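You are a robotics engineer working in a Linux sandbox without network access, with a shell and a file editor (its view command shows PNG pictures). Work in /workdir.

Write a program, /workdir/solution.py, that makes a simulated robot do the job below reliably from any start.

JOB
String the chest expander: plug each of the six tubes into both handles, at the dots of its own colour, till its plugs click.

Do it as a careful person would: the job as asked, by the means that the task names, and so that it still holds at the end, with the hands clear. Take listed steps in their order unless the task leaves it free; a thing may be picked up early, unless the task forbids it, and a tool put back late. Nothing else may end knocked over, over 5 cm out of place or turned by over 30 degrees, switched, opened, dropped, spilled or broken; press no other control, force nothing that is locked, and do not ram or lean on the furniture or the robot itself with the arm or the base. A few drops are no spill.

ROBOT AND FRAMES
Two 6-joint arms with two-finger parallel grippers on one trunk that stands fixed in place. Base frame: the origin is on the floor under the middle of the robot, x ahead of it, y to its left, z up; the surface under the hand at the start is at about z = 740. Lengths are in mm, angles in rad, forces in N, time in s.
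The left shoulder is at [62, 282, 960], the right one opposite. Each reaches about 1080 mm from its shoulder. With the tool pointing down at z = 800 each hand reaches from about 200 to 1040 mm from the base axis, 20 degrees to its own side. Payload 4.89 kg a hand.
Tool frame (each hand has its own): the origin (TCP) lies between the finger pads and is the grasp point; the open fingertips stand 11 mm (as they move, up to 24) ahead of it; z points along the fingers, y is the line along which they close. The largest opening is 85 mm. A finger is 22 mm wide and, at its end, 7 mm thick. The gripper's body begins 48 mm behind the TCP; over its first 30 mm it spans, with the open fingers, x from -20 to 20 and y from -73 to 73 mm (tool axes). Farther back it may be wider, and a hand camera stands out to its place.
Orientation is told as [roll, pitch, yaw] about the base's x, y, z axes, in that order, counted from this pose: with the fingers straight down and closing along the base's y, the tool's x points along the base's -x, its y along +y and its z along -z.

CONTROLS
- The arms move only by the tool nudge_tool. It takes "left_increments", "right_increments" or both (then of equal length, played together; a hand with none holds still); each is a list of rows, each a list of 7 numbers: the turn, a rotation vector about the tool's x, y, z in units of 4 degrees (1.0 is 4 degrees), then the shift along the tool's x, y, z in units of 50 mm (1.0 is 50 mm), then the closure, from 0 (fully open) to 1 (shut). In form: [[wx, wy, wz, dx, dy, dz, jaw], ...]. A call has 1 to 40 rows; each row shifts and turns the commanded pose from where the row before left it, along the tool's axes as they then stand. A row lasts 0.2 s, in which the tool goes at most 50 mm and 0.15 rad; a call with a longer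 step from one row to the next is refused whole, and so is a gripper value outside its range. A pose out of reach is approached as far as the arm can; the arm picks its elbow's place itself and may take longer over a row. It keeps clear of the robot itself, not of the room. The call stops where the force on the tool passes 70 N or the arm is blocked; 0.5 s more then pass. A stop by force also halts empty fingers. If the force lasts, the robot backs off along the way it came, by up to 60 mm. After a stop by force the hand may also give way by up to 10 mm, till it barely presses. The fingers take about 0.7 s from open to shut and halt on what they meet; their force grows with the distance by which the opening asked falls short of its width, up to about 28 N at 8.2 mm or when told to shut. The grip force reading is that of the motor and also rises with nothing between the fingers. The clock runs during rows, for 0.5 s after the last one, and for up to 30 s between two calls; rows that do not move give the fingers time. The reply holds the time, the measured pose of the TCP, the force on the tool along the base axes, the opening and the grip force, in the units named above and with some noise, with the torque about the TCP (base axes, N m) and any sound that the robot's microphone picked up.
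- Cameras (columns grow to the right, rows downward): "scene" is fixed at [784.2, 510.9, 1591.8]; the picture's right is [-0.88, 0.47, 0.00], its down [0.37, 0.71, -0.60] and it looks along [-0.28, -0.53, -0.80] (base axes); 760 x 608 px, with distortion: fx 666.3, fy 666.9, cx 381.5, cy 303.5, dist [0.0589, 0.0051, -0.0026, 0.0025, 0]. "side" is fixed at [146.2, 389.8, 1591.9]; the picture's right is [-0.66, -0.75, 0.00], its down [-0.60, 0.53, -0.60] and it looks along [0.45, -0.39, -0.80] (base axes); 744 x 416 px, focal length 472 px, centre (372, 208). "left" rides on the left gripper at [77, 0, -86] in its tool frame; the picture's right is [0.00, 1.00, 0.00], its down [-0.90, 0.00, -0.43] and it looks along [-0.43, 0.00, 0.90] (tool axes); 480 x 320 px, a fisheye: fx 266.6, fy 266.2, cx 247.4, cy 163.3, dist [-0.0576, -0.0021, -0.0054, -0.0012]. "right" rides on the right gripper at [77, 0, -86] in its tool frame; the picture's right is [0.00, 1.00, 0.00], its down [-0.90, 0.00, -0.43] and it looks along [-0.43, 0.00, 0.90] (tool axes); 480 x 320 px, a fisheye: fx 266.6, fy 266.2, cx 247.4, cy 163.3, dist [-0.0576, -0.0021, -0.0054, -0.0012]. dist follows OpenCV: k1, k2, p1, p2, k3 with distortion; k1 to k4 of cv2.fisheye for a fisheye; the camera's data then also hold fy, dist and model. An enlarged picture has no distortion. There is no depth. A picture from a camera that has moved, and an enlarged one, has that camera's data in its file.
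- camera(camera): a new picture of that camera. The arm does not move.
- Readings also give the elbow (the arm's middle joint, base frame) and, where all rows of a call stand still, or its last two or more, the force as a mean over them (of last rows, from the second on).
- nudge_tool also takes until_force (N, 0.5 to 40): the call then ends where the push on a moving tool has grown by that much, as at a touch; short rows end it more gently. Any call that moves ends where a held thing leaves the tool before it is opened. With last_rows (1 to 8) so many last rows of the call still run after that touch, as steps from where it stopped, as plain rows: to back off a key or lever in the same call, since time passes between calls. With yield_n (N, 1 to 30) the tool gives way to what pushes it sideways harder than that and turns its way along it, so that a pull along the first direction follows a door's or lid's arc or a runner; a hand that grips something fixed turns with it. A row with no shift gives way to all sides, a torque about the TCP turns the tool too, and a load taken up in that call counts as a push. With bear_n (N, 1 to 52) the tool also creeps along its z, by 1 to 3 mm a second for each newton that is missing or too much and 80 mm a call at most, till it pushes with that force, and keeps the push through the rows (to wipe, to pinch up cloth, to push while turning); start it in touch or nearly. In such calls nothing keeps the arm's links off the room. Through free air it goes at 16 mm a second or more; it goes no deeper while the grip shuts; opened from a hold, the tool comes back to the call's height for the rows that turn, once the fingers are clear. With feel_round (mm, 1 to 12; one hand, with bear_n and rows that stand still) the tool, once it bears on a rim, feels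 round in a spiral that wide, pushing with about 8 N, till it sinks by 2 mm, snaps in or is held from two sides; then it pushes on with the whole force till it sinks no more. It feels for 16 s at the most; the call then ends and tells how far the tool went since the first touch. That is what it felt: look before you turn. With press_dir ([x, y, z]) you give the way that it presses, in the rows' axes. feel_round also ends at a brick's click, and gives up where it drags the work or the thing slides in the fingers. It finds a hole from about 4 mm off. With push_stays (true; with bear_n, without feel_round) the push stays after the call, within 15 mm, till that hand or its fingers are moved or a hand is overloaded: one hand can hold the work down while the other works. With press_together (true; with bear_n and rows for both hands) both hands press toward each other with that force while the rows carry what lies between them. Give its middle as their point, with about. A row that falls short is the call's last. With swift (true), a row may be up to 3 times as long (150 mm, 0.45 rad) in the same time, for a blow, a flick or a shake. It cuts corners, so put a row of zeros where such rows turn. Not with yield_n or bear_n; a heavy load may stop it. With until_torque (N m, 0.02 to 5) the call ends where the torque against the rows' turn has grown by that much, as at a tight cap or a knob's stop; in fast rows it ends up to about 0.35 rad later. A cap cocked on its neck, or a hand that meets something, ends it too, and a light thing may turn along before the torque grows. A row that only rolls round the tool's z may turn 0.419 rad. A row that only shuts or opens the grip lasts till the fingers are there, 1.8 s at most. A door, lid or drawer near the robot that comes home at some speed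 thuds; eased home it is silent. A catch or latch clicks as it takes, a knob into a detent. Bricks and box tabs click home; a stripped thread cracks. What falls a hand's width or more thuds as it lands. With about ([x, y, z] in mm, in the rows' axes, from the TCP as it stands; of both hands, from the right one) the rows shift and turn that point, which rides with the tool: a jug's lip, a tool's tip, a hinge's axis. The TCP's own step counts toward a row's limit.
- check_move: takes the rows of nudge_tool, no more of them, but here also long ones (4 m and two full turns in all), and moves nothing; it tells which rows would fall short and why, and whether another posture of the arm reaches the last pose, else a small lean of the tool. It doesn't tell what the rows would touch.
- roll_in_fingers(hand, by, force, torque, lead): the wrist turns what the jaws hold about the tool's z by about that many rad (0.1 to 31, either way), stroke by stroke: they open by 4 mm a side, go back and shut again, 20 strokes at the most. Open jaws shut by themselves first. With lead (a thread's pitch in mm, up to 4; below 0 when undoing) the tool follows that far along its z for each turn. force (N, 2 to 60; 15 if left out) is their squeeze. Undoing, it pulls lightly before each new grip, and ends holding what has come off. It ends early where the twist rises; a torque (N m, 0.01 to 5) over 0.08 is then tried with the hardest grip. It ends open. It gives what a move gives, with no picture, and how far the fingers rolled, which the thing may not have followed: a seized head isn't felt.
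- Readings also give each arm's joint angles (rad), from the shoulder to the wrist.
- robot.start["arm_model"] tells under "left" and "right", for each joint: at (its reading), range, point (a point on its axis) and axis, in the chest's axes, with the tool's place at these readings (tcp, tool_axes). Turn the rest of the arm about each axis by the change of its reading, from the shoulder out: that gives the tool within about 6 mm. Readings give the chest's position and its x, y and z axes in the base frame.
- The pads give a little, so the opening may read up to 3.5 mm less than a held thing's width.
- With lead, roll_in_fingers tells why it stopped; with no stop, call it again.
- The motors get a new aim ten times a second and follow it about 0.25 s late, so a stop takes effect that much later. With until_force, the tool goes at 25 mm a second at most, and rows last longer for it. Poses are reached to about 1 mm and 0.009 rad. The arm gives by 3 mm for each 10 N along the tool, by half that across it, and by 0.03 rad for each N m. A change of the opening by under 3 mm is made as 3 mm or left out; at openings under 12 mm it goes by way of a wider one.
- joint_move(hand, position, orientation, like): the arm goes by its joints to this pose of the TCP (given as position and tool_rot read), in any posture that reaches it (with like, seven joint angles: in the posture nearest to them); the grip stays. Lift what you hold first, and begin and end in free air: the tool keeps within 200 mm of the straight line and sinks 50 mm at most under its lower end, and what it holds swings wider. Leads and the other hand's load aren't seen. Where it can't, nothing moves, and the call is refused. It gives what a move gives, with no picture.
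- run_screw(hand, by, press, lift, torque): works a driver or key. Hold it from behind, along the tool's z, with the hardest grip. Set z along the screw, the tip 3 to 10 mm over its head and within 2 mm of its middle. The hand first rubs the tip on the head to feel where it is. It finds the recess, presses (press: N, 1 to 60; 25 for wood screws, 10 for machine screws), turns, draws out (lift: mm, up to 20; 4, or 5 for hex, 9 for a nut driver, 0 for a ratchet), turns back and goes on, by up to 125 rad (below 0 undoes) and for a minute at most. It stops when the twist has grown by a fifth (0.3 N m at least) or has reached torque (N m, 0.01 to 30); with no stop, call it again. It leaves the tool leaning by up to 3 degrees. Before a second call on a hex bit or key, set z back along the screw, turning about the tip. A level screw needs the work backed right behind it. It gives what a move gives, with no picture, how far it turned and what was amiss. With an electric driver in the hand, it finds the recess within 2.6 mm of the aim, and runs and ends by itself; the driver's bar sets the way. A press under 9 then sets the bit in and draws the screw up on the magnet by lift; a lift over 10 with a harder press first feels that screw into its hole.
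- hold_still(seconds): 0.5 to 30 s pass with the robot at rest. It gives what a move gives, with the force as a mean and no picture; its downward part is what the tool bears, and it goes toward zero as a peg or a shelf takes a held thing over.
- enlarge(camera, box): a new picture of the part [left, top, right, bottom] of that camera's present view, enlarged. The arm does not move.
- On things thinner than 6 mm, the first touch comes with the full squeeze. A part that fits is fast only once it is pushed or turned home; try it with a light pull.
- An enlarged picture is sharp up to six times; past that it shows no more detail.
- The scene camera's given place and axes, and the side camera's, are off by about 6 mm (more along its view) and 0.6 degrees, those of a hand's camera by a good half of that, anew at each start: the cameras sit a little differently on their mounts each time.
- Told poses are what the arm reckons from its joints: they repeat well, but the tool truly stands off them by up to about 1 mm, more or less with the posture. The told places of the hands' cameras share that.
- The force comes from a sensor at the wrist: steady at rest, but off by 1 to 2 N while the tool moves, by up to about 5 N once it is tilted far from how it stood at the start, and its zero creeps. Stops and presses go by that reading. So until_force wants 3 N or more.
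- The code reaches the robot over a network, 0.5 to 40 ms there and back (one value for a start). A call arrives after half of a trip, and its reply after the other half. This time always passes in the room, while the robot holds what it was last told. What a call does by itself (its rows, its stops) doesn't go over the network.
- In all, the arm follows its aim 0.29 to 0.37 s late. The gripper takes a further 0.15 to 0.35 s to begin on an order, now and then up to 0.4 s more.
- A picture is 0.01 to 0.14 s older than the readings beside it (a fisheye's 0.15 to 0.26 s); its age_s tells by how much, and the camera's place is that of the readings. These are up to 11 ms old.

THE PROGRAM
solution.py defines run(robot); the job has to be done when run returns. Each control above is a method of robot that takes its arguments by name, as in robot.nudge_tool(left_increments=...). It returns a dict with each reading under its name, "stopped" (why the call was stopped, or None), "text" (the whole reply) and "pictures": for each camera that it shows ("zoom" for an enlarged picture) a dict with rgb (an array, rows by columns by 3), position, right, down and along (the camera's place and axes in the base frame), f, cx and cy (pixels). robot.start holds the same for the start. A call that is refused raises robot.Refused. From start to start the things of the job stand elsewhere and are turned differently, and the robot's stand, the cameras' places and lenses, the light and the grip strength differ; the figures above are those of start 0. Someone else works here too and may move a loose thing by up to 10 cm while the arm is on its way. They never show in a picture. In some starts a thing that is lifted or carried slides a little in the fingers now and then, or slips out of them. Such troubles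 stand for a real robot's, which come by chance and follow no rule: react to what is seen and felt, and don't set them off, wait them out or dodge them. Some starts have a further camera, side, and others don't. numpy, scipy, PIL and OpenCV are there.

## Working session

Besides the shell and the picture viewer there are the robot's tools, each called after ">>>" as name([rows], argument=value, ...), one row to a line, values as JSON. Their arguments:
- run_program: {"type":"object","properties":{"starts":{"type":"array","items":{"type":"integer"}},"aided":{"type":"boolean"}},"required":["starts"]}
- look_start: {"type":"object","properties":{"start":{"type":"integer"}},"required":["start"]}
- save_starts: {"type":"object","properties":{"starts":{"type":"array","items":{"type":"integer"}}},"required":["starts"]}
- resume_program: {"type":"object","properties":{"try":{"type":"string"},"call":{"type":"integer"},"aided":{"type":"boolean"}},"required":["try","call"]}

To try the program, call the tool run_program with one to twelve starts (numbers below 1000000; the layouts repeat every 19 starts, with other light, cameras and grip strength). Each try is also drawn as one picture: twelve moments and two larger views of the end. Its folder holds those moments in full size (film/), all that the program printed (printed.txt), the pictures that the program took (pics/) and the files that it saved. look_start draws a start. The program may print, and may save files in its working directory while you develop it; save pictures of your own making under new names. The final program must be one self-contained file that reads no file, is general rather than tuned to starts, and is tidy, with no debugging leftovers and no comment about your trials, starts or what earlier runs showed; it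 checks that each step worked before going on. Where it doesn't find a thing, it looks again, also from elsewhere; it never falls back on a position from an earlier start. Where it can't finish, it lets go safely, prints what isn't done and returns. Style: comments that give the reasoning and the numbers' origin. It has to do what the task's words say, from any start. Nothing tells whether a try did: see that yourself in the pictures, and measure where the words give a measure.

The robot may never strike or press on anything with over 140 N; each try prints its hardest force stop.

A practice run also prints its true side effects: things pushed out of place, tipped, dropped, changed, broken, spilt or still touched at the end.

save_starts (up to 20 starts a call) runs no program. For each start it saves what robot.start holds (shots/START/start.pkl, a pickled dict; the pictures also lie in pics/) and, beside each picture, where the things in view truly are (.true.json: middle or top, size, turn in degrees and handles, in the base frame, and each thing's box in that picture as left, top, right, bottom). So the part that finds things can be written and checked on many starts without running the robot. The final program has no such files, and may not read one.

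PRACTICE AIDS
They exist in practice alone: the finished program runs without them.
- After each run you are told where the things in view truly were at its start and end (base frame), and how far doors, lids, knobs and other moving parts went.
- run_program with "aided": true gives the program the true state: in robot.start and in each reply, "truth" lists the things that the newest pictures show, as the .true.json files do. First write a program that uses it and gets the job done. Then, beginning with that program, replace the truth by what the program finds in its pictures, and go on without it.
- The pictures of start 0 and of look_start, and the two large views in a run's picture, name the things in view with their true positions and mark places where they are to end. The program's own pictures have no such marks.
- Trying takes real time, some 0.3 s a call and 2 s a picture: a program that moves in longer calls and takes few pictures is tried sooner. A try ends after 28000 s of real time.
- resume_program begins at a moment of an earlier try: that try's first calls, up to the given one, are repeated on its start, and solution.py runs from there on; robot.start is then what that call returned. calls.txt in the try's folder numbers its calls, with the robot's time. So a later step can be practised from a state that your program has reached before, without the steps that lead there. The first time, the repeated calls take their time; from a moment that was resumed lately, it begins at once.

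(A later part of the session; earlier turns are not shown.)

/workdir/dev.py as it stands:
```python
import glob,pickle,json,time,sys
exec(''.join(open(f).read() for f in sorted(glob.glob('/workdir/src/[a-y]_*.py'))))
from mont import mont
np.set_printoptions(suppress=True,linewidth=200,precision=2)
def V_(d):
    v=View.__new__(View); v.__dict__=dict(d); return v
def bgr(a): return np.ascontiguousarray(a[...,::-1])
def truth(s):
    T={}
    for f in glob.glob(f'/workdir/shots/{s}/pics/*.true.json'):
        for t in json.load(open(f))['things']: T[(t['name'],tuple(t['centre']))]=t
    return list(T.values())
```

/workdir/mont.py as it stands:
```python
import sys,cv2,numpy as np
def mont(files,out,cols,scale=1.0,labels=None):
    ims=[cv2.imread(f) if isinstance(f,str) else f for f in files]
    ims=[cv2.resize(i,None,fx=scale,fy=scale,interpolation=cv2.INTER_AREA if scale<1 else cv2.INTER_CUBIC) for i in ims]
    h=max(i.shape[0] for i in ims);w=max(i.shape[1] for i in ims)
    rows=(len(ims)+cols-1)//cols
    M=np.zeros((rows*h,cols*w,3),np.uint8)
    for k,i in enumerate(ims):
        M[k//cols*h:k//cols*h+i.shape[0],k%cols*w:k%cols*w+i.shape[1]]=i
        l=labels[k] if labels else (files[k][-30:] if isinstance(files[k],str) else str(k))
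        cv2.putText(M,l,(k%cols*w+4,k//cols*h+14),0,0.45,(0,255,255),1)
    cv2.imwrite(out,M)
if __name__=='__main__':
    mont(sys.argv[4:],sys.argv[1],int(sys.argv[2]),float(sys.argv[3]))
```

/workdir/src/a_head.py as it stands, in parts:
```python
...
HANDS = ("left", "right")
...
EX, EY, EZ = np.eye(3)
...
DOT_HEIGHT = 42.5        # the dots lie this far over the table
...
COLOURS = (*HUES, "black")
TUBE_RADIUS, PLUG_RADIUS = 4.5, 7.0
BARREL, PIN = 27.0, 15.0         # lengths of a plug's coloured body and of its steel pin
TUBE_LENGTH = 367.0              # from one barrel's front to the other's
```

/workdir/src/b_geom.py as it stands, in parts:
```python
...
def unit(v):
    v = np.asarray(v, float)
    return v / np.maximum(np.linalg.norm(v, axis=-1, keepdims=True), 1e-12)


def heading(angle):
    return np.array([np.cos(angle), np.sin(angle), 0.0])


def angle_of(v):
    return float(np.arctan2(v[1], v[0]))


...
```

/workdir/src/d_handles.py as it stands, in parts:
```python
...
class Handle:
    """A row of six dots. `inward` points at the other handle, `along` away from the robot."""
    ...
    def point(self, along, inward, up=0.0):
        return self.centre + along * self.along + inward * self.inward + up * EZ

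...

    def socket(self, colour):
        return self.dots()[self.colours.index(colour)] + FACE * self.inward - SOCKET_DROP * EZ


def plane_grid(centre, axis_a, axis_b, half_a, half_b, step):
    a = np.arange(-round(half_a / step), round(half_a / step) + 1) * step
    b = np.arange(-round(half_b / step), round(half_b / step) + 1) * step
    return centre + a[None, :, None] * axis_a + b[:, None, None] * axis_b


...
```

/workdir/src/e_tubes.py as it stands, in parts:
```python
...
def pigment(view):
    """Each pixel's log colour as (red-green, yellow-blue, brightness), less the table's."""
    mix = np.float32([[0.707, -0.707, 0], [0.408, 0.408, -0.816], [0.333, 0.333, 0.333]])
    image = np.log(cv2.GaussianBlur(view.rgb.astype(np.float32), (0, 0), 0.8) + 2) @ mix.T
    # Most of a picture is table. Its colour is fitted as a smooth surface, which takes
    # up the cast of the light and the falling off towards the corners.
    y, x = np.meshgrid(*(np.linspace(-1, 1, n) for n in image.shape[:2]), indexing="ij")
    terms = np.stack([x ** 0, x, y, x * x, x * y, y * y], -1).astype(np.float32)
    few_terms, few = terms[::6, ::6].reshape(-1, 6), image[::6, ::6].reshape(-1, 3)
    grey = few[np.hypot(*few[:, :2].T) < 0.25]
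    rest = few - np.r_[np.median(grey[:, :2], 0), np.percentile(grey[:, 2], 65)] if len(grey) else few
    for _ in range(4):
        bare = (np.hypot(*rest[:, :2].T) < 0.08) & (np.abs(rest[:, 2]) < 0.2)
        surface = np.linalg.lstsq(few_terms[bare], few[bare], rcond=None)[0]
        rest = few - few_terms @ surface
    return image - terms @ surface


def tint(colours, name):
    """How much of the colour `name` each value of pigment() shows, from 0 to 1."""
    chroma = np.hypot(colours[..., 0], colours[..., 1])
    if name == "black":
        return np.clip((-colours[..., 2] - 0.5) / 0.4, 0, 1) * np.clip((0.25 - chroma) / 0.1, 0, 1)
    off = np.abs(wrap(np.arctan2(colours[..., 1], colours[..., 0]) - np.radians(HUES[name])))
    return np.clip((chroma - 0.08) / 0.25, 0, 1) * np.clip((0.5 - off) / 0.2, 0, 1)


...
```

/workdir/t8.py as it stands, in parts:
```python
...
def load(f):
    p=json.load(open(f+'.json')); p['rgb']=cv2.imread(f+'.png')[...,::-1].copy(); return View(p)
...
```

View /workdir/v/a.png

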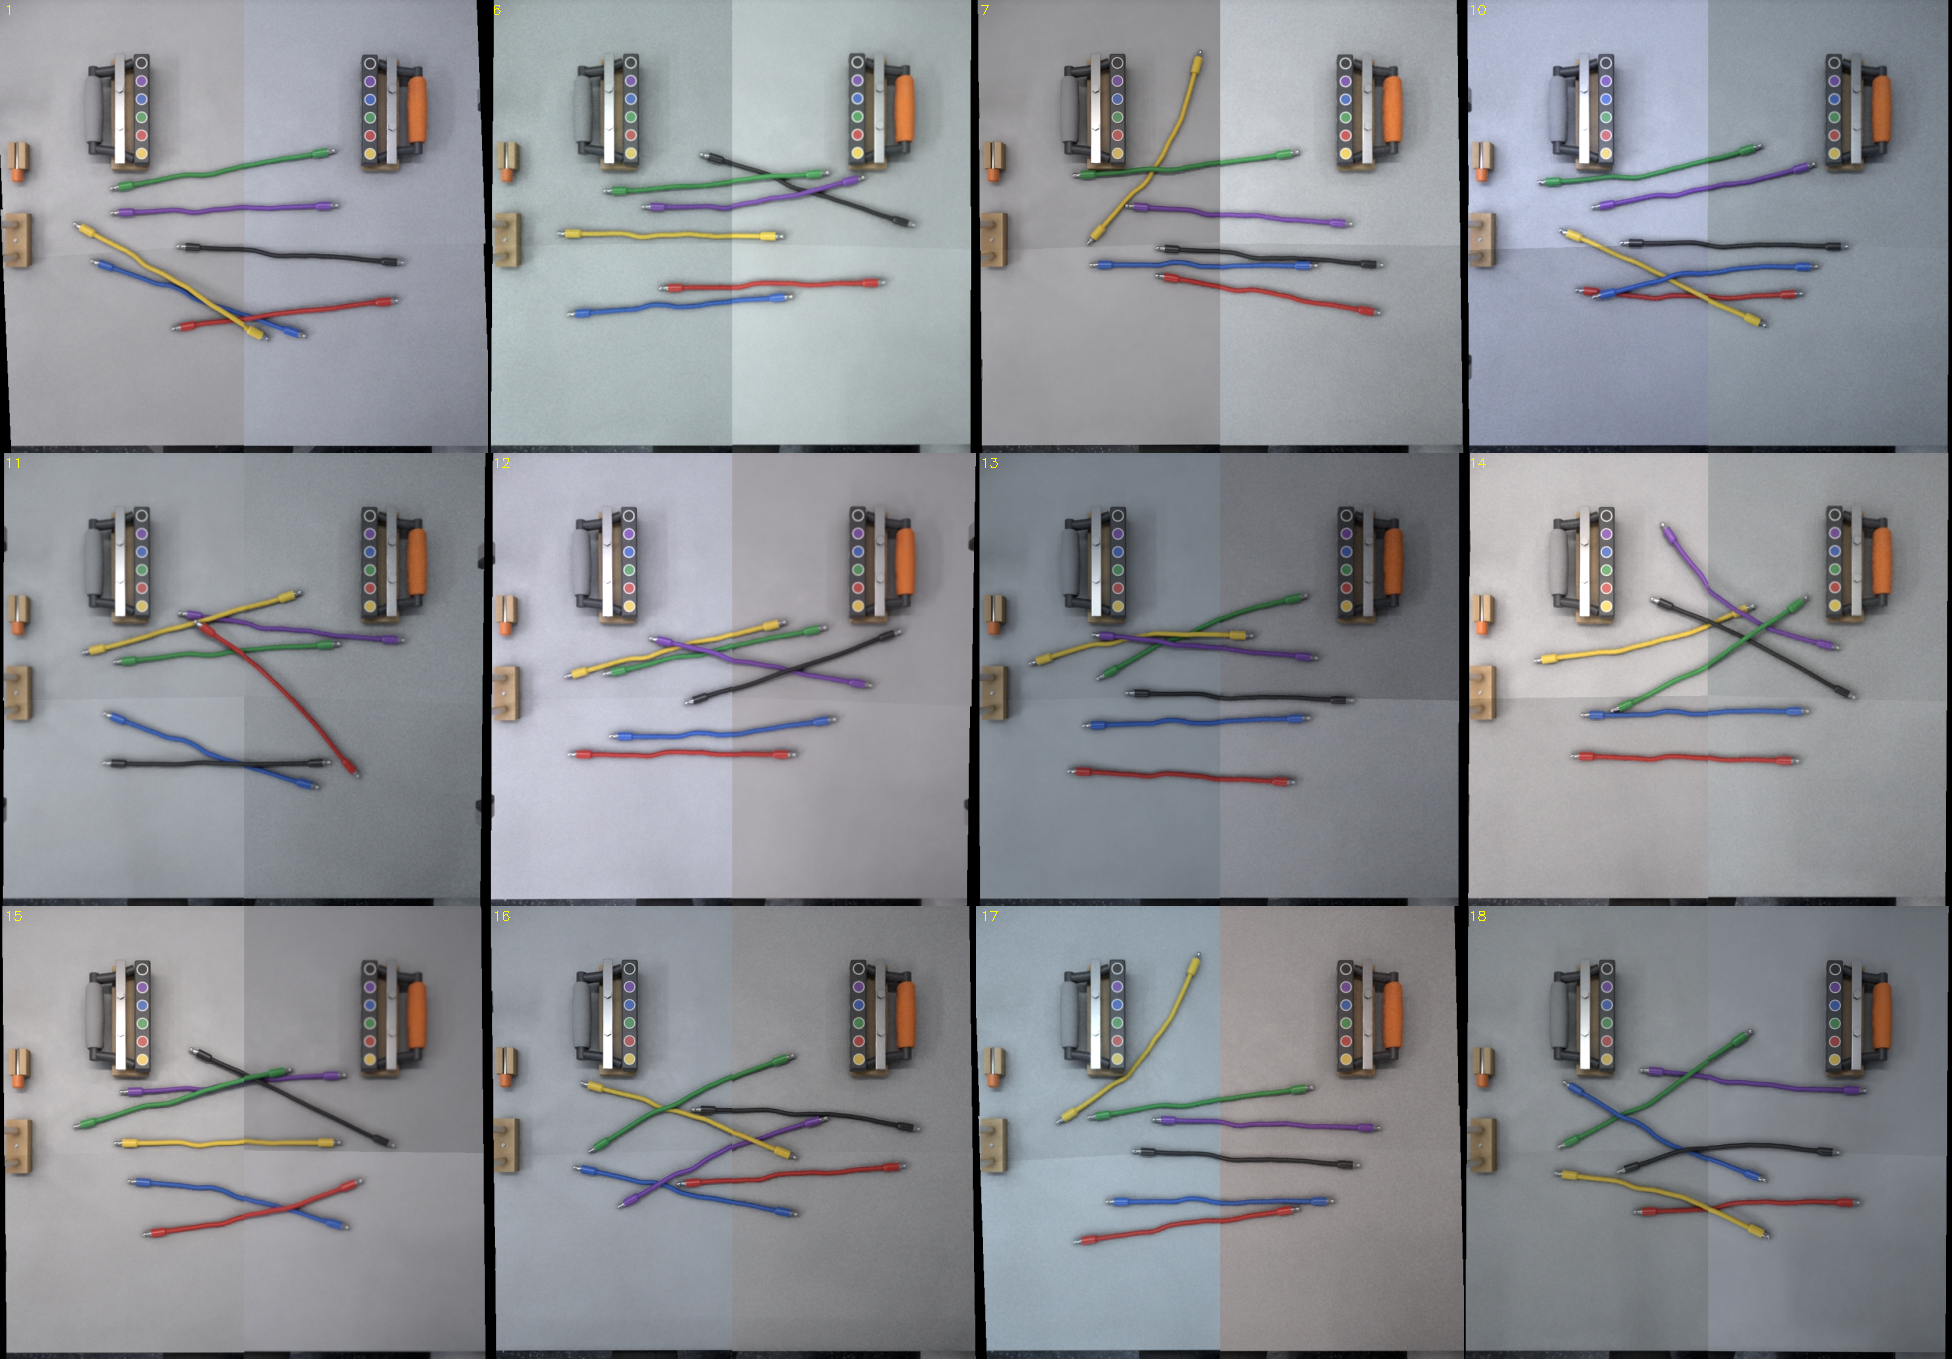

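```bash
cd /workdir && cat >> src/e_tubes.py <<'E'


def disc(radius):
    return cv2.getStructuringElement(cv2.MORPH_ELLIPSE, (2 * radius + 1,) * 2)


def lengths_along(line):
    return np.r_[0, np.cumsum(np.linalg.norm(np.diff(line, axis=0), axis=1))]


def resampled(line, step):
    run = lengths_along(line)
    places = np.linspace(0, run[-1], max(2, round(run[-1] / step) + 1))
    return np.stack([np.interp(places, run, column) for column in line.T], -1)


class Plug:
    """`front` is the middle of the barrel's front, and the pin points along `ahead`."""

    def __init__(self, front, ahead, score=1.0):
        self.front, self.ahead, self.score = front, ahead, score


def fit_plug(sample, guess, step, search, turns, slant=np.zeros(3)):
    """The level plug near `guess` whose outline best fits the tint that `sample` gives.

    `slant` is the level run of the line of sight for each mm that it drops: seen at
    a slant, the round ends of the barrel show as ellipses.
    """
    local = plane_grid(np.zeros(3), EX, EY, 24, 12, step)
    x, y = local[..., 0] - 16, local[..., 1]
    bulge = abs(slant @ guess.ahead) * np.sqrt(np.maximum(PLUG_RADIUS ** 2 - y ** 2, 0))
    barrel = (np.abs(y) < PLUG_RADIUS) & (x < bulge) & (x > 1.5 - BARREL - bulge)
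    outline = (barrel | ((np.abs(y) < TUBE_RADIUS) & (x < 0))).astype(np.float32)
    outline = cv2.GaussianBlur(outline, (0, 0), 0.7 / step)
    best = Plug(guess.front, guess.ahead, -1.0)
    for turn in turns:
        ahead = heading(angle_of(guess.ahead) + turn)
        grid = plane_grid(guess.front - 16 * guess.ahead, ahead, np.cross(EZ, ahead),
                          24 + search, 12 + search, step)
        match = np.nan_to_num(cv2.matchTemplate(sample(grid), outline, cv2.TM_CCOEFF_NORMED))
        i, j = np.unravel_index(match.argmax(), match.shape)
        if match[i, j] > best.score:
            middle = grid[i + outline.shape[0] // 2, j + outline.shape[1] // 2]
            best = Plug(middle + 16 * ahead, ahead, float(match[i, j]))
    return best


class Tube:
    """A tube as it lies: its middle line from pin tip to pin tip, in steps of 2 mm."""

    def __init__(self, colour, line, plugs):
        self.colour, self.plugs = colour, plugs
        ends = [p.front + np.outer([PIN, -BARREL], p.ahead) for p in plugs]
        run = lengths_along(line)
        between = line[(run > BARREL + 8) & (run < run[-1] - BARREL - 8)]
        self.line = resampled(np.vstack([ends[0], between, ends[1][::-1]]), 2.0)
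        self.run = lengths_along(self.line)
        from_tip = np.minimum(self.run, self.run[-1] - self.run)
        on_barrel = (from_tip >= PIN) & (from_tip <= PIN + BARREL)
        self.radius = np.where(on_barrel, PLUG_RADIUS, TUBE_RADIUS)
        self.whole = (abs(self.run[-1] - 2 * PIN - TUBE_LENGTH) < 25
                      and min(p.score for p in plugs) > 0.6)
        self.under = set()


class Survey:
    """A map of the table in mm cells, put together from several views, and its tubes."""

    def __init__(self, views, centre, along, handles):
        self.axes = np.array([along, np.cross(EZ, along)])
        self.grid = plane_grid(centre + 6 * EZ, *self.axes, *MAP_HALF, 1.0)
        colours = np.zeros(self.grid.shape, np.float32)
        nearest = np.full(self.grid.shape[:2], np.inf)
        for view in views:
            seen = view.sample(np.ones(view.rgb.shape[:2], np.float32), self.grid) > 0.99
            seen &= ~self.behind(view, handles)
            distance = np.where(seen, np.linalg.norm(self.grid - view.at, axis=-1), np.inf)
            better = distance < nearest
            colours[better] = view.sample(pigment(view), self.grid)[better]
            nearest[better] = distance[better]
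        self.hidden = np.isinf(nearest)
        self.tints = {c: tint(colours, c) for c in COLOURS}
        taken = (np.hypot(colours[..., 0], colours[..., 1]) > 0.15) | (colours[..., 2] < -0.6)
        # Even three tubes side by side are narrower than 31 mm; what is wider is no tube.
        bulky = cv2.morphologyEx(taken.astype(np.uint8), cv2.MORPH_OPEN, disc(15))
        self.masks = {}
        for c in COLOURS:
            mask = ((self.tints[c] > 0.5) & (cv2.dilate(bulky, disc(8)) == 0)).astype(np.uint8)
            self.masks[c] = cv2.morphologyEx(mask, cv2.MORPH_OPEN, disc(2))
        self.tubes = {c: tube for c in COLOURS if (tube := self.trace(c))}
        for tube in self.tubes.values():
            tube.under = {c for c in self.tubes if c != tube.colour and self.covers(c, tube)}
        rest = taken.astype(np.uint8)
        for tube in self.tubes.values():
            cv2.polylines(rest, [np.int32(self.cells(tube.line))], False, 0, 30)
        rest = cv2.morphologyEx(rest, cv2.MORPH_OPEN, disc(3))
        self.to_clutter = cv2.distanceTransform(1 - rest, cv2.DIST_L2, 5)

    def cells(self, points):
        return ((np.asarray(points) - self.grid[0, 0]) @ self.axes.T).astype(np.float32)

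    def sample(self, image, points, outside=0.0):
        cells = np.atleast_3d(self.cells(points).T).T
        values = cv2.remap(image, cells[..., 0], cells[..., 1], cv2.INTER_LINEAR,
                           borderMode=cv2.BORDER_CONSTANT, borderValue=outside)
        return values.reshape(np.shape(points)[:-1])

    def behind(self, view, handles):
        """The cells that the handles hide from this view."""
        mask = np.zeros(self.grid.shape[:2], np.uint8)
        for handle in handles.values():
            corners = handle.box()
            rays = corners - view.at
            shadow = view.at + rays * ((self.grid[0, 0, 2] - view.at[2]) / rays[:, 2:])
            cv2.fillConvexPoly(mask, cv2.convexHull(np.int32(self.cells(shadow))), 1)
        return mask > 0

    def trace(self, colour):
        """Follows a colour from end to end, under other tubes where it must."""
        own = self.masks[colour]
        count, parts, stats, _ = cv2.connectedComponentsWithStats(own)
        if count < 2 or stats[1:, cv2.CC_STAT_AREA].max() < 300:
            return None
        covered = (sum(self.masks.values()) > 0).astype(np.uint8)
        depth = cv2.distanceTransform(own, cv2.DIST_L2, 5)
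        # Cheapest is the middle of the colour, dearer is what could hide it, dearest the
        # bare table, of which only the gap beside a tube may be crossed at all.
        cost = np.where(own > 0, 1 + 4 / np.maximum(depth, 1) ** 2,
                        np.where((covered > 0) | self.hidden, 6.0, 15.0))[::2, ::2]
        passable = ((cv2.dilate(covered, disc(8)) > 0) | self.hidden)[::2, ::2]
        number = np.pad(np.where(passable, np.cumsum(passable).reshape(cost.shape) - 1, -1),
                        2, constant_values=-1)
        rows, columns = np.nonzero(passable)
        cost, edges = cost[passable], []
        for down, right in ((0, 1), (1, 0), (1, 1), (1, -1), (1, 2), (2, 1), (1, -2), (2, -1)):
            to = number[rows + 2 + down, columns + 2 + right]
            start = np.nonzero(to >= 0)[0]
            edges.append((np.hypot(down, right) * (cost[start] + cost[to[start]]), start, to[start]))
        weights, starts, ends = map(np.concatenate, zip(*edges))
        graph = coo_matrix((weights, (starts, ends)), shape=(len(cost),) * 2).tocsr()
        # The ends are the cells of this colour that lie farthest apart. Specks don't count,
        # nor does what could be reached only by 150 mm or more out of sight.
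        solid = np.r_[False, stats[1:, cv2.CC_STAT_AREA] > 60][parts][::2, ::2][passable]
        largest = 1 + stats[1:, cv2.CC_STAT_AREA].argmax()
        end = int(np.argmax((parts == largest)[::2, ::2][passable]))
        mine = solid & np.isfinite(dijkstra(graph, False, end, limit=TUBE_LENGTH * 1.4 + 150 * 6))
        for _ in range(2):
            distance, before = dijkstra(graph, False, end, return_predecessors=True)
            end = int(np.argmax(np.where(mine, distance, -1)))
        path = [end]
        while before[path[-1]] >= 0:
            path.append(before[path[-1]])
        line = resampled(self.grid[2 * rows[path], 2 * columns[path]], 2.0)
        if len(line) < 50:
            return None
        line = ndimage.gaussian_filter1d(line, 2, axis=0, mode="nearest")
        plugs = [fit_plug(lambda points: self.sample(self.tints[colour], points),
                          Plug(part[0], unit(part[5] - part[20])), 0.5, 8, np.arange(-0.3, 0.31, 0.03))
                 for part in (line, line[::-1])]
        return Tube(colour, line, plugs)

    def covers(self, colour, tube):
        """True if the tube of this colour shows where `tube` must run."""
        near = cKDTree(self.tubes[colour].line).query(tube.line)[0] < 5
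        shown = [self.sample(self.masks[c], tube.line)[near].sum() for c in (colour, tube.colour)]
        return shown[0] > max(shown[1], 1)
E
python3 - <<'E'
p='/workdir/src/d_handles.py'; s=open(p).read()
s=s.replace('''    def socket(self, colour):''','''    def box(self):
        """The corners of a box round the handle and the block that it is clamped to."""
        return np.array([self.point(a, b, up) for a in (-100, 100) for b in (-86, 17)
                         for up in (-DOT_HEIGHT, 8)])

    def socket(self, colour):''')
open(p,'w').write(s)
p='/workdir/src/a_head.py'; s=open(p).read()
s+='''
MAP_HALF = (370, 395)            # what the two cameras see from 520 mm up, past the fingers
'''
open(p,'w').write(s)
E
cat >> dev.py <<'E'
BGR=dict(yellow=(0,220,220),red=(0,0,255),green=(0,200,0),blue=(255,80,0),purple=(200,0,160),black=(255,255,255))
def load_survey(s):
    f=f'runs/009_start{s}/log.pkl'
    import os
    if not os.path.exists(f): f=f'runs/006_start{s}/log.pkl'
    L=pickle.load(open(f,'rb')); H={h:Handle(*L['handles'][h]) for h in HANDS}
    for h in HANDS: H[h].colours=list(COLOURS)
    views=[V_(d) for h,d in L['survey']]
    return Survey(views,L['base'],unit(H['left'].along+H['right'].along),H),H
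def draw(S,extra=()):
    im=sum(S.tints[c][...,None]*np.array(BGR[c])*.45 for c in COLOURS)
    im[S.hidden]=50; im[S.to_clutter==0]=(120,120,0)
    im=np.clip(im,0,255).astype(np.uint8)
    for c,t in S.tubes.items():
        cv2.polylines(im,[np.int32(S.cells(t.line))],False,BGR[c],2 if t.whole else 1)
        for p in t.plugs: cv2.circle(im,tuple(np.int32(S.cells(p.front)).tolist()),4,(255,255,0),1)
    for pts,col in extra: cv2.polylines(im,[np.int32(S.cells(pts))],False,col,2)
    return np.ascontiguousarray(im.transpose(1,0,2)[::-1,::-1])
E
cat > t11.py <<'E'
from dev import *
ims=[];SS=[int(a) for a in sys.argv[1:]]
for s in SS:
    t0=time.time(); S,H=load_survey(s); dt=time.time()-t0
    T=truth(s); txt=''
    for c in COLOURS:
        t=S.tubes.get(c)
        if not t: txt+=f' {c}:NONE'; continue
        P=np.array([x['centre'] for x in T if x['name']==c+' plug']) if c!='black' else []
        e=[np.linalg.norm((P-(p.front-6.5*p.ahead))[:,:2],axis=1).min() for p in t.plugs] if len(P) else [0,0]
        txt+=f" {c[:3]} {t.run[-1]-30:.0f} s{min(p.score for p in t.plugs):.2f} e{max(e):.0f}"+('<'+','.join(u[:3] for u in t.under) if t.under else '')+('' if t.whole else ' !')+';'
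    print(s,f'{dt:.1f}s',txt)
    ims.append(draw(S))
mont(ims,'v/a.png',5,.49,[str(i) for i in SS])
E
python3 t11.py $(seq 0 18)
```

```text
Traceback (most recent call last):
  File "/workdir/t11.py", line 4, in <module>
    t0=time.time(); S,H=load_survey(s); dt=time.time()-t0
                        ~~~~~~~~~~~^^^
  File "/workdir/dev.py", line 21, in load_survey
    return Survey(views,L['base'],unit(H['left'].along+H['right'].along),H),H
           ~~~~~~^^^^^^^^^^^^^^^^^^^^^^^^^^^^^^^^^^^^^^^^^^^^^^^^^^^^^^^^^^
  File "<string>", line 516, in __init__
  File "<string>", line 583, in trace
  File "<string>", line 466, in fit_plug
cv2.error: OpenCV(4.12.0) /io/opencv/modules/imgproc/src/templmatch.cpp:1168: error: (-215:Assertion failed) (depth == CV_8U || depth == CV_32F) && type == _templ.type() && _img.dims() <= 2 in function 'matchTemplate'
```

View /workdir/v/a.png

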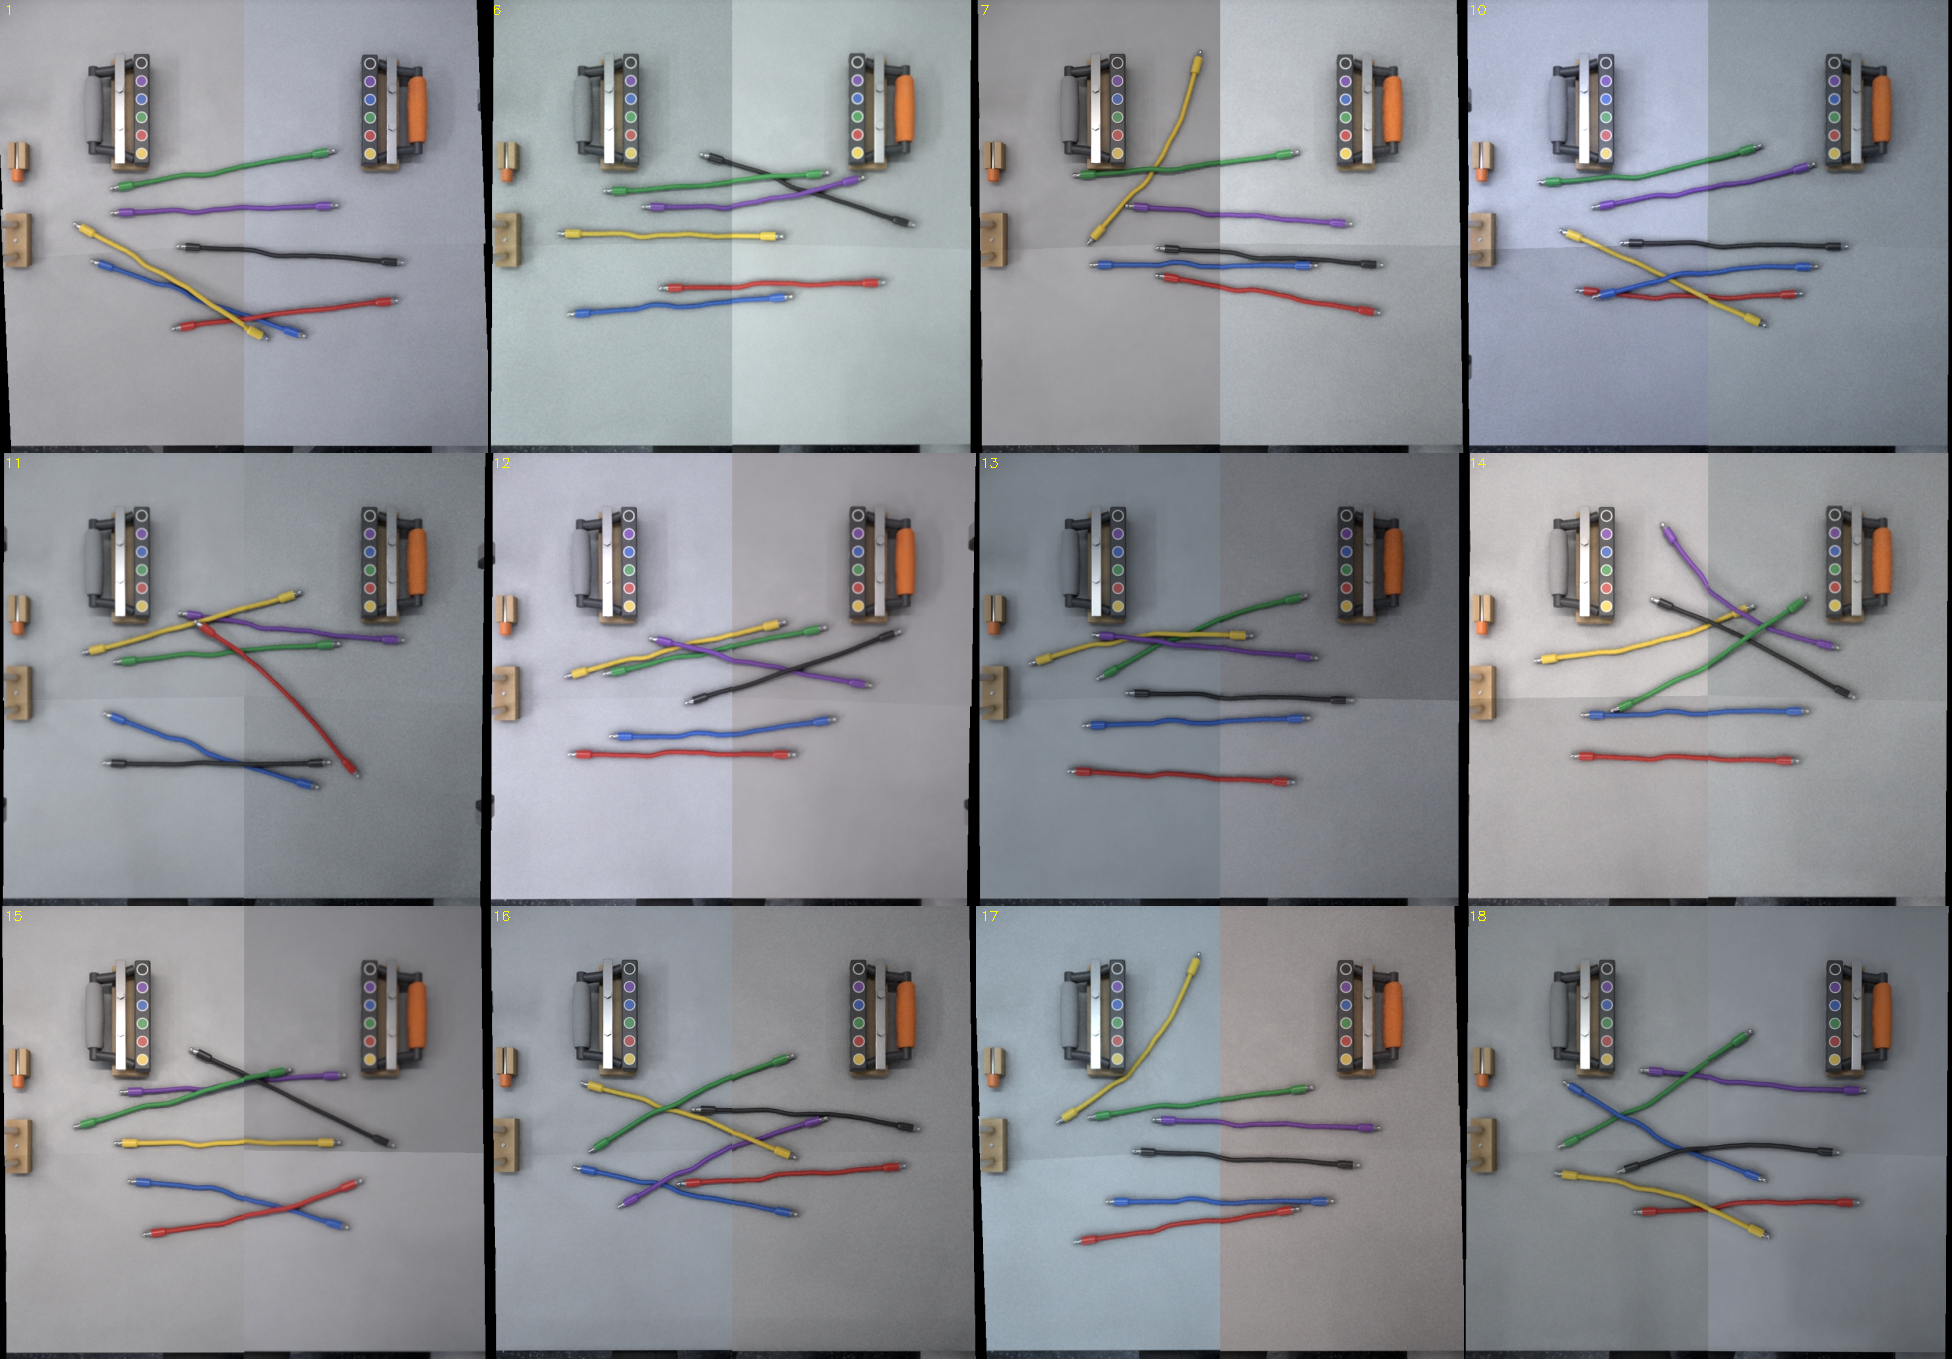

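```bash
cd /workdir && sed -i 's/- np.radians(HUES\[name\])))/- np.float32(np.radians(HUES[name]))))/; s/    return image - terms @ surface/    return np.float32(image - terms @ surface)/' src/e_tubes.py && python3 t11.py $(seq 0 18)
```

```text
0 0.9s  yel 369 s0.93 e3<bla; red 368 s0.92 e2; gre 369 s0.70 e2<bla; blu 369 s0.96 e1; pur 369 s0.98 e2<gre; bla 355 s0.83 e0;
1 0.8s  yel 368 s0.92 e3; red 368 s0.92 e2<yel; gre 366 s0.99 e1; blu 370 s0.94 e2<yel,red; pur 367 s0.99 e1; bla 367 s0.95 e0;
2 0.9s  yel 368 s0.93 e1<pur; red 367 s0.90 e2; gre 367 s0.98 e1<pur; blu 367 s0.96 e1; pur 366 s0.98 e2; bla 366 s0.87 e0;
3 0.9s  yel 368 s0.93 e1<gre; red 367 s0.90 e2<bla; gre 366 s0.99 e1; blu 367 s0.95 e1<pur; pur 367 s0.97 e1; bla 365 s0.92 e0;
4 0.9s  yel 368 s0.93 e0<pur,gre; red 368 s0.91 e1; gre 365 s0.99 e1; blu 369 s0.94 e1<red; pur 367 s0.98 e1<gre; bla 365 s0.93 e0;
5 0.8s  yel 366 s0.92 e1; red 365 s0.91 e1; gre 366 s0.98 e3<pur; blu 365 s0.96 e1; pur 365 s0.98 e2; bla 364 s0.90 e0;
6 0.8s  yel 365 s0.92 e1; red 365 s0.92 e3; gre 364 s0.99 e2; blu 365 s0.95 e2; pur 364 s0.98 e3; bla 363 s0.95 e0<pur,gre;
7 0.8s  yel 371 s0.92 e4<gre; red 369 s0.91 e2; gre 369 s0.56 e6 !; blu 368 s0.89 e2; pur 367 s0.99 e0; bla 366 s0.94 e0;
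8 1.1s  yel 369 s0.94 e3; red 369 s0.92 e2; gre 367 s0.98 e1<bla; blu 366 s0.90 e4<bla; pur 369 s0.98 e1<bla; bla 367 s0.80 e0;
9 0.9s  yel 369 s0.93 e1; red 367 s0.90 e2; gre 367 s0.97 e1<pur; blu 368 s0.95 e0; pur 366 s0.96 e1; bla 361 s0.85 e0<yel;
10 0.8s  yel 369 s0.91 e2<blu; red 370 s0.79 e2<yel,blu; gre 367 s0.99 e2; blu 369 s0.94 e4; pur 367 s0.99 e1; bla 367 s0.90 e0;
11 0.8s  yel 369 s0.91 e1; red 368 s0.91 e3; gre 367 s0.99 e1<red; blu 368 s0.94 e1<bla; pur 370 s0.85 e1<yel; bla 365 s0.92 e0;
12 0.8s  yel 369 s0.92 e1<pur; red 367 s0.93 e1; gre 367 s0.99 e1<pur; blu 367 s0.96 e1; pur 368 s0.98 e1<bla; bla 366 s0.93 e0;
13 0.8s  yel 369 s0.91 e1<pur; red 368 s0.91 e1; gre 367 s0.98 e1<yel,pur; blu 368 s0.95 e1; pur 367 s0.97 e1; bla 366 s0.97 e0;
14 0.8s  yel 370 s0.66 e3<pur; red 368 s0.93 e1; gre 368 s0.98 e3; blu 368 s0.97 e1; pur 366 s0.96 e1<gre; bla 365 s0.91 e0<gre;
15 0.9s  yel 366 s0.91 e2; red 366 s0.92 e2; gre 365 s0.99 e2; blu 367 s0.96 e2<red; pur 367 s0.98 e2<gre,bla; bla 324 s0.36 e0<gre !;
16 0.8s  yel 371 s0.93 e3<gre; red 371 s0.92 e4; gre 368 s0.98 e2; blu 371 s0.95 e2<pur; pur 369 s0.96 e2<yel; bla 369 s0.83 e0;
17 0.8s  yel 372 s0.92 e3; red 369 s0.92 e1; gre 367 s0.99 e1; blu 369 s0.95 e1; pur 368 s0.98 e1; bla 367 s0.91 e0;
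18 0.8s  yel 366 s0.91 e2; red 366 s0.91 e2<yel; gre 367 s0.97 e1<blu; blu 367 s0.96 e2<bla; pur 366 s0.97 e2<gre; bla 365 s0.95 e0;
```

```bash
cd /workdir && cat > t12.py <<'E'
from dev import *
ims=[]
for s,c,k in ((15,'black',None),(0,'black',None),(9,'black',None),(7,'green',None)):
    S,H=load_survey(s); t=S.tubes[c]
    im=draw(S); m=cv2.cvtColor(np.ascontiguousarray((S.masks[c]*120+S.tints[c]*120).astype(np.uint8).T[::-1,::-1]),cv2.COLOR_GRAY2BGR)
    cen=S.cells(t.line.mean(0)); y,x=int(im.shape[0]-cen[0]),int(im.shape[1]-cen[1])
    sl=np.s_[max(y-110,0):y+110,max(x-235,0):x+235]
    ims+=[im[sl],m[sl]]
mont(ims,'v/a.png',4,1)
E
python3 t12.py
```

```text
(no output)
```

View /workdir/v/a.png

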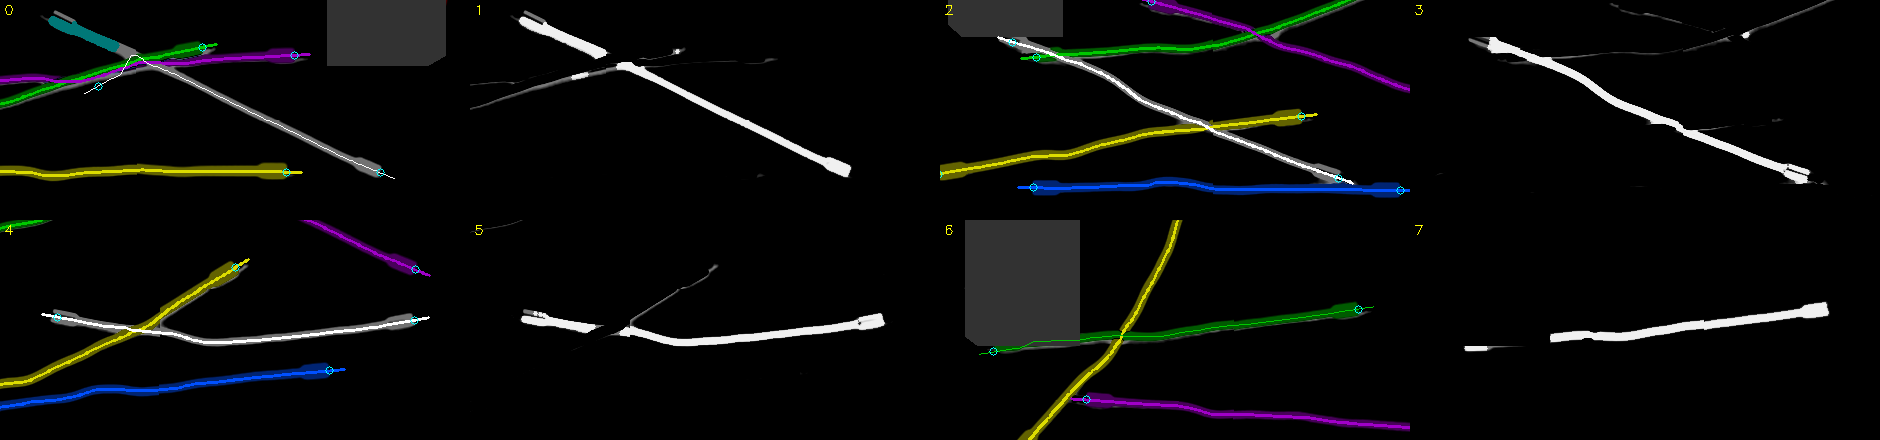

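```bash
cd /workdir && cat > t12.py <<'E'
from dev import *
import os
ims=[]
for s,h in ((7,'left'),(0,'left'),(17,'left'),(3,'right'),(6,'right'),(10,'right')):
    f=f'runs/009_start{s}/log.pkl'
    L=pickle.load(open(f if os.path.exists(f) else f'runs/006_start{s}/log.pkl','rb')); H=Handle(*L['handles'][h])
    v=V_([d for hh,d in L['survey'] if hh==h][1])
    g=plane_grid(H.point(-90,-30,-DOT_HEIGHT+6),H.inward,-H.along,75,45,.25)
    im=bgr(np.clip(v.sample(v.rgb,g)*1.5,0,255).astype(np.uint8))
    for a in (-100,-90): im[int((45-(a+90))*4),::4]=(0,0,255)
    for b in (-86,-53,0,13): im[::4,int((75+b+30)*4)]=(0,0,255)
    ims.append(im)
mont(ims,'v/a.png',3,1)
for s in range(19):
    f=f'runs/009_start{s}/log.pkl'
    L=pickle.load(open(f if os.path.exists(f) else f'runs/006_start{s}/log.pkl','rb'))
    S,H=load_survey(s); out=[]
    for h,d in L['survey']:
        v=V_(d); p=pigment(v); x=v.sample(p,S.tubes['black'].line[None,25:-25],np.nan)[0]; x=x[np.isfinite(x[:,2])]
        if len(x)>20: out.append(f"{h[0]} {np.median(x[:,2]):.2f}/{np.median(np.hypot(x[:,0],x[:,1])):.2f}")
    print(s,*out,end=' | ')
E
python3 t12.py
```

```text
0 l -1.09/0.02 l -1.07/0.02 r -0.94/0.01 r -0.97/0.02 | 1 l -1.09/0.02 r -0.98/0.02 | 2 l -1.11/0.02 r -0.96/0.01 | 3 l -1.11/0.01 r -1.02/0.02 | 4 l -1.01/0.01 l -1.06/0.01 r -0.92/0.02 r -0.93/0.02 | 5 l -1.08/0.01 l -1.11/0.02 r -0.95/0.01 r -0.96/0.01 | 6 l -1.14/0.03 r -1.05/0.01 r -1.02/0.01 | 7 l -1.13/0.01 r -1.04/0.02 | 8 l -1.24/0.05 r -1.12/0.03 r -0.97/0.02 | 9 l -1.16/0.01 l -1.16/0.01 r -1.06/0.02 r -1.08/0.02 | 10 l -1.14/0.04 l -1.11/0.03 r -0.98/0.02 | 11 l -1.04/0.01 r -1.05/0.02 | 12 l -1.10/0.02 l -1.14/0.03 r -1.00/0.02 r -1.07/0.02 | 13 l -1.17/0.02 l -1.14/0.02 r -1.06/0.02 r -1.11/0.03 | 14 l -0.97/0.02 r -1.07/0.02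 r -0.97/0.02 | 15 l -1.26/0.04 r -1.11/0.02 r -1.06/0.02 | 16 l -1.23/0.02 r -1.13/0.02 r -1.12/0.02 | 17 l -1.07/0.02 r -0.97/0.03 | 18 l -1.09/0.02 l -1.14/0.02 r -1.01/0.01 r -1.01/0.01 | 
```

View /workdir/v/a.png

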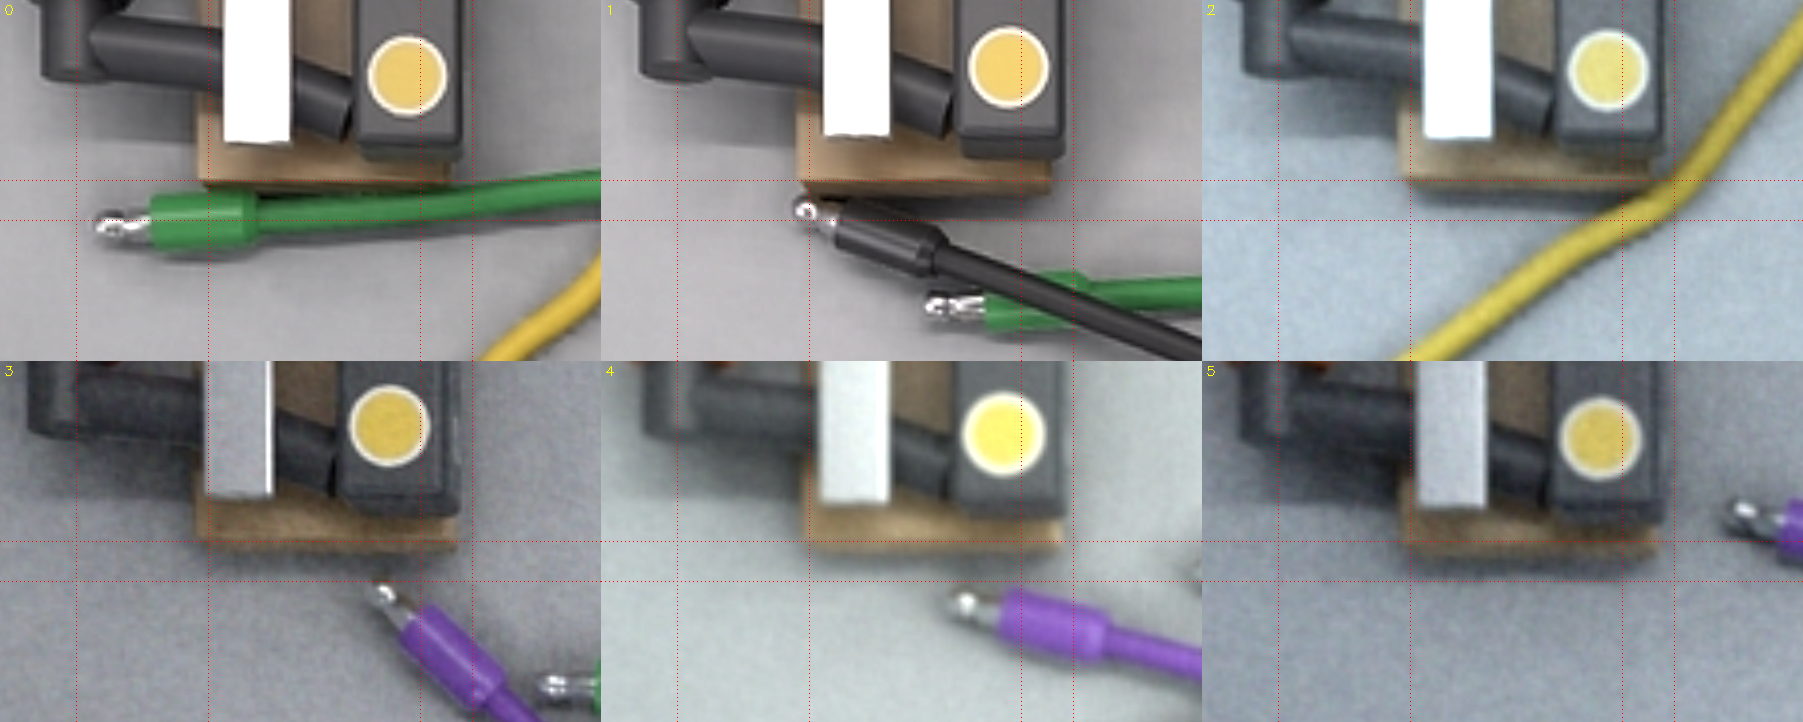

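```bash
cd /workdir && python3 - <<'E'
p='src/d_handles.py'; s=open(p).read()
s=s.replace("for a in (-100, 100) for b in (-86, 17)","for a in (-94, 94) for b in (-88, 14)")
open(p,'w').write(s)
p='src/e_tubes.py'; s=open(p).read()
a=s.index("    def trace(self, colour):"); b=s.index("        path = [end]")
s=s[:a]+'''    def trace(self, colour):
        """Follows a colour from end to end, under other tubes where it must."""
        own = self.masks[colour]
        count, parts, stats, _ = cv2.connectedComponentsWithStats(own)
        if count < 2:
            return None
        covered = (sum(self.masks.values()) > 0).astype(np.uint8)
        depth = cv2.distanceTransform(own, cv2.DIST_L2, 5)
        # Cheapest is the middle of the colour, dearer is what could hide it, dearest the
        # bare table, of which only the gap beside a tube may be crossed at all.
        cost = np.where(own > 0, 1 + 4 / np.maximum(depth, 1) ** 2,
                        np.where((covered > 0) | self.hidden, 6.0, 15.0))
        passable = (cv2.dilate(covered, disc(8)) > 0) | self.hidden
        rows, columns = np.nonzero(passable[::2, ::2])
        cells = 2 * rows, 2 * columns
        number = np.full(own.shape, -1)
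        number[rows, columns] = np.arange(len(rows))
        cost, edges = cost[cells], []
        for down, right in ((0, 1), (1, 0), (1, 1), (1, -1), (1, 2), (2, 1), (1, -2), (2, -1)):
            to = number[rows + down, columns + right]
            start = np.nonzero(to >= 0)[0]
            edges.append((np.hypot(down, right) * (cost[start] + cost[to[start]]), start, to[start]))
        weights, starts, ends = map(np.concatenate, zip(*edges))
        graph = coo_matrix((weights, (starts, ends)), shape=(len(cost),) * 2).tocsr()
        # An end is where the way has gathered most of the colour at least hiding. Specks
        # and shadows are thin and gather little. From one end, the other is found.
        worth = np.where(own > 0, np.minimum(depth / TUBE_RADIUS, 1), -0.2)[cells]
        end = int(np.argmax(parts[cells] == 1 + stats[1:, cv2.CC_STAT_AREA].argmax()))
        for _ in range(2):
            before = dijkstra(graph, False, end, return_predecessors=True)[1]
            jump = np.where(before >= 0, before, np.arange(len(before)))
            gathered = worth * np.hypot(rows - rows[jump], columns - columns[jump])
            for _ in range(10):
                gathered, jump = gathered + gathered[jump], jump[jump]
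            end = int(gathered.argmax())
'''+s[b:]
s=s.replace('''        self.tints = {c: tint(colours, c) for c in COLOURS}
''','''        self.tints = {c: tint(colours, c) for c in COLOURS}
        # A glint runs along black plugs, up to 4 mm wide.
        self.tints["black"] = cv2.morphologyEx(self.tints["black"], cv2.MORPH_CLOSE, disc(2))
''')
open(p,'w').write(s)
E
python3 t11.py $(seq 0 18) | sed 's/yel/y/g;s/red/r/g;s/gre/g/g;s/blu/b/g;s/pur/p/g;s/bla/k/g'
```

```text
0 0.9s  y 370 s0.93 e4<k; r 368 s0.92 e2; g 369 s0.70 e2<k; b 368 s0.96 e2; p 370 s0.98 e2<g; k 368 s0.76 e0;
1 0.8s  y 368 s0.92 e3; r 368 s0.92 e2<y; g 366 s0.99 e1; b 369 s0.94 e1<r,y; p 367 s0.99 e1; k 367 s0.99 e0;
2 0.9s  y 368 s0.93 e1<p; r 367 s0.90 e2; g 367 s0.98 e1<p; b 367 s0.96 e1; p 365 s0.97 e2; k 366 s0.97 e0;
3 0.9s  y 368 s0.93 e1<g; r 367 s0.90 e1<k; g 367 s0.99 e1; b 367 s0.95 e1<p; p 367 s0.97 e1; k 364 s0.96 e0;
4 0.9s  y 367 s0.93 e1<p,g; r 368 s0.91 e1; g 365 s0.99 e1; b 369 s0.94 e1<r; p 367 s0.98 e1<g; k 365 s0.99 e0;
5 0.8s  y 366 s0.92 e1; r 365 s0.92 e2; g 366 s0.98 e3<p; b 365 s0.96 e1; p 365 s0.98 e1; k 364 s0.98 e0;
6 0.8s  y 365 s0.92 e1; r 364 s0.92 e3; g 364 s0.99 e2; b 365 s0.95 e2; p 364 s0.98 e3; k 363 s0.98 e0<p,g;
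7 0.8s  y 371 s0.92 e4<g; r 369 s0.91 e2; g 367 s0.93 e2; b 368 s0.90 e1; p 367 s0.99 e0; k 367 s0.98 e0;
8 0.9s  y 369 s0.94 e3; r 369 s0.92 e2; g 367 s0.98 e1<k; b 366 s0.90 e4<k; p 369 s0.98 e1<k; k 367 s0.90 e0;
9 0.8s  y 369 s0.92 e1; r 367 s0.90 e1; g 367 s0.97 e1<p; b 368 s0.96 e0; p 366 s0.96 e1; k 366 s0.99 e0<y;
10 0.8s  y 368 s0.91 e2<b; r 370 s0.79 e2<b,y; g 367 s0.99 e2; b 369 s0.94 e4; p 368 s0.99 e1; k 367 s0.99 e0;
11 0.7s  y 369 s0.91 e1; r 368 s0.91 e3; g 366 s0.99 e1<r; b 368 s0.94 e1<k; p 370 s0.85 e1<y; k 365 s0.98 e0;
12 0.8s  y 368 s0.92 e1<p; r 367 s0.93 e1; g 367 s0.99 e1<p; b 367 s0.96 e1; p 369 s0.98 e1<k; k 366 s0.98 e0;
13 0.8s  y 369 s0.91 e1<p; r 368 s0.91 e1; g 366 s0.98 e1<p,y; b 368 s0.95 e1; p 367 s0.97 e1; k 366 s0.99 e0;
14 0.8s  y 370 s0.66 e3<p; r 369 s0.93 e1; g 368 s0.98 e3; b 368 s0.96 e1; p 366 s0.96 e1<g; k 365 s0.98 e0<g;
15 0.8s  y 366 s0.91 e2; r 366 s0.92 e2; g 365 s0.99 e2; b 366 s0.95 e2<r; p 367 s0.98 e2<k,g; k 364 s0.95 e0<g;
16 0.8s  y 371 s0.93 e3<g; r 371 s0.92 e4; g 368 s0.98 e1; b 371 s0.96 e2<p; p 369 s0.96 e2<y; k 369 s0.87 e0;
17 0.8s  y 372 s0.92 e4; r 369 s0.92 e1; g 367 s0.99 e1; b 369 s0.95 e1; p 368 s0.98 e1; k 367 s0.99 e0;
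18 0.9s  y 367 s0.91 e2; r 366 s0.92 e1<y; g 367 s0.97 e1<b; b 366 s0.96 e2<k; p 366 s0.97 e2<g; k 365 s0.98 e0;
```

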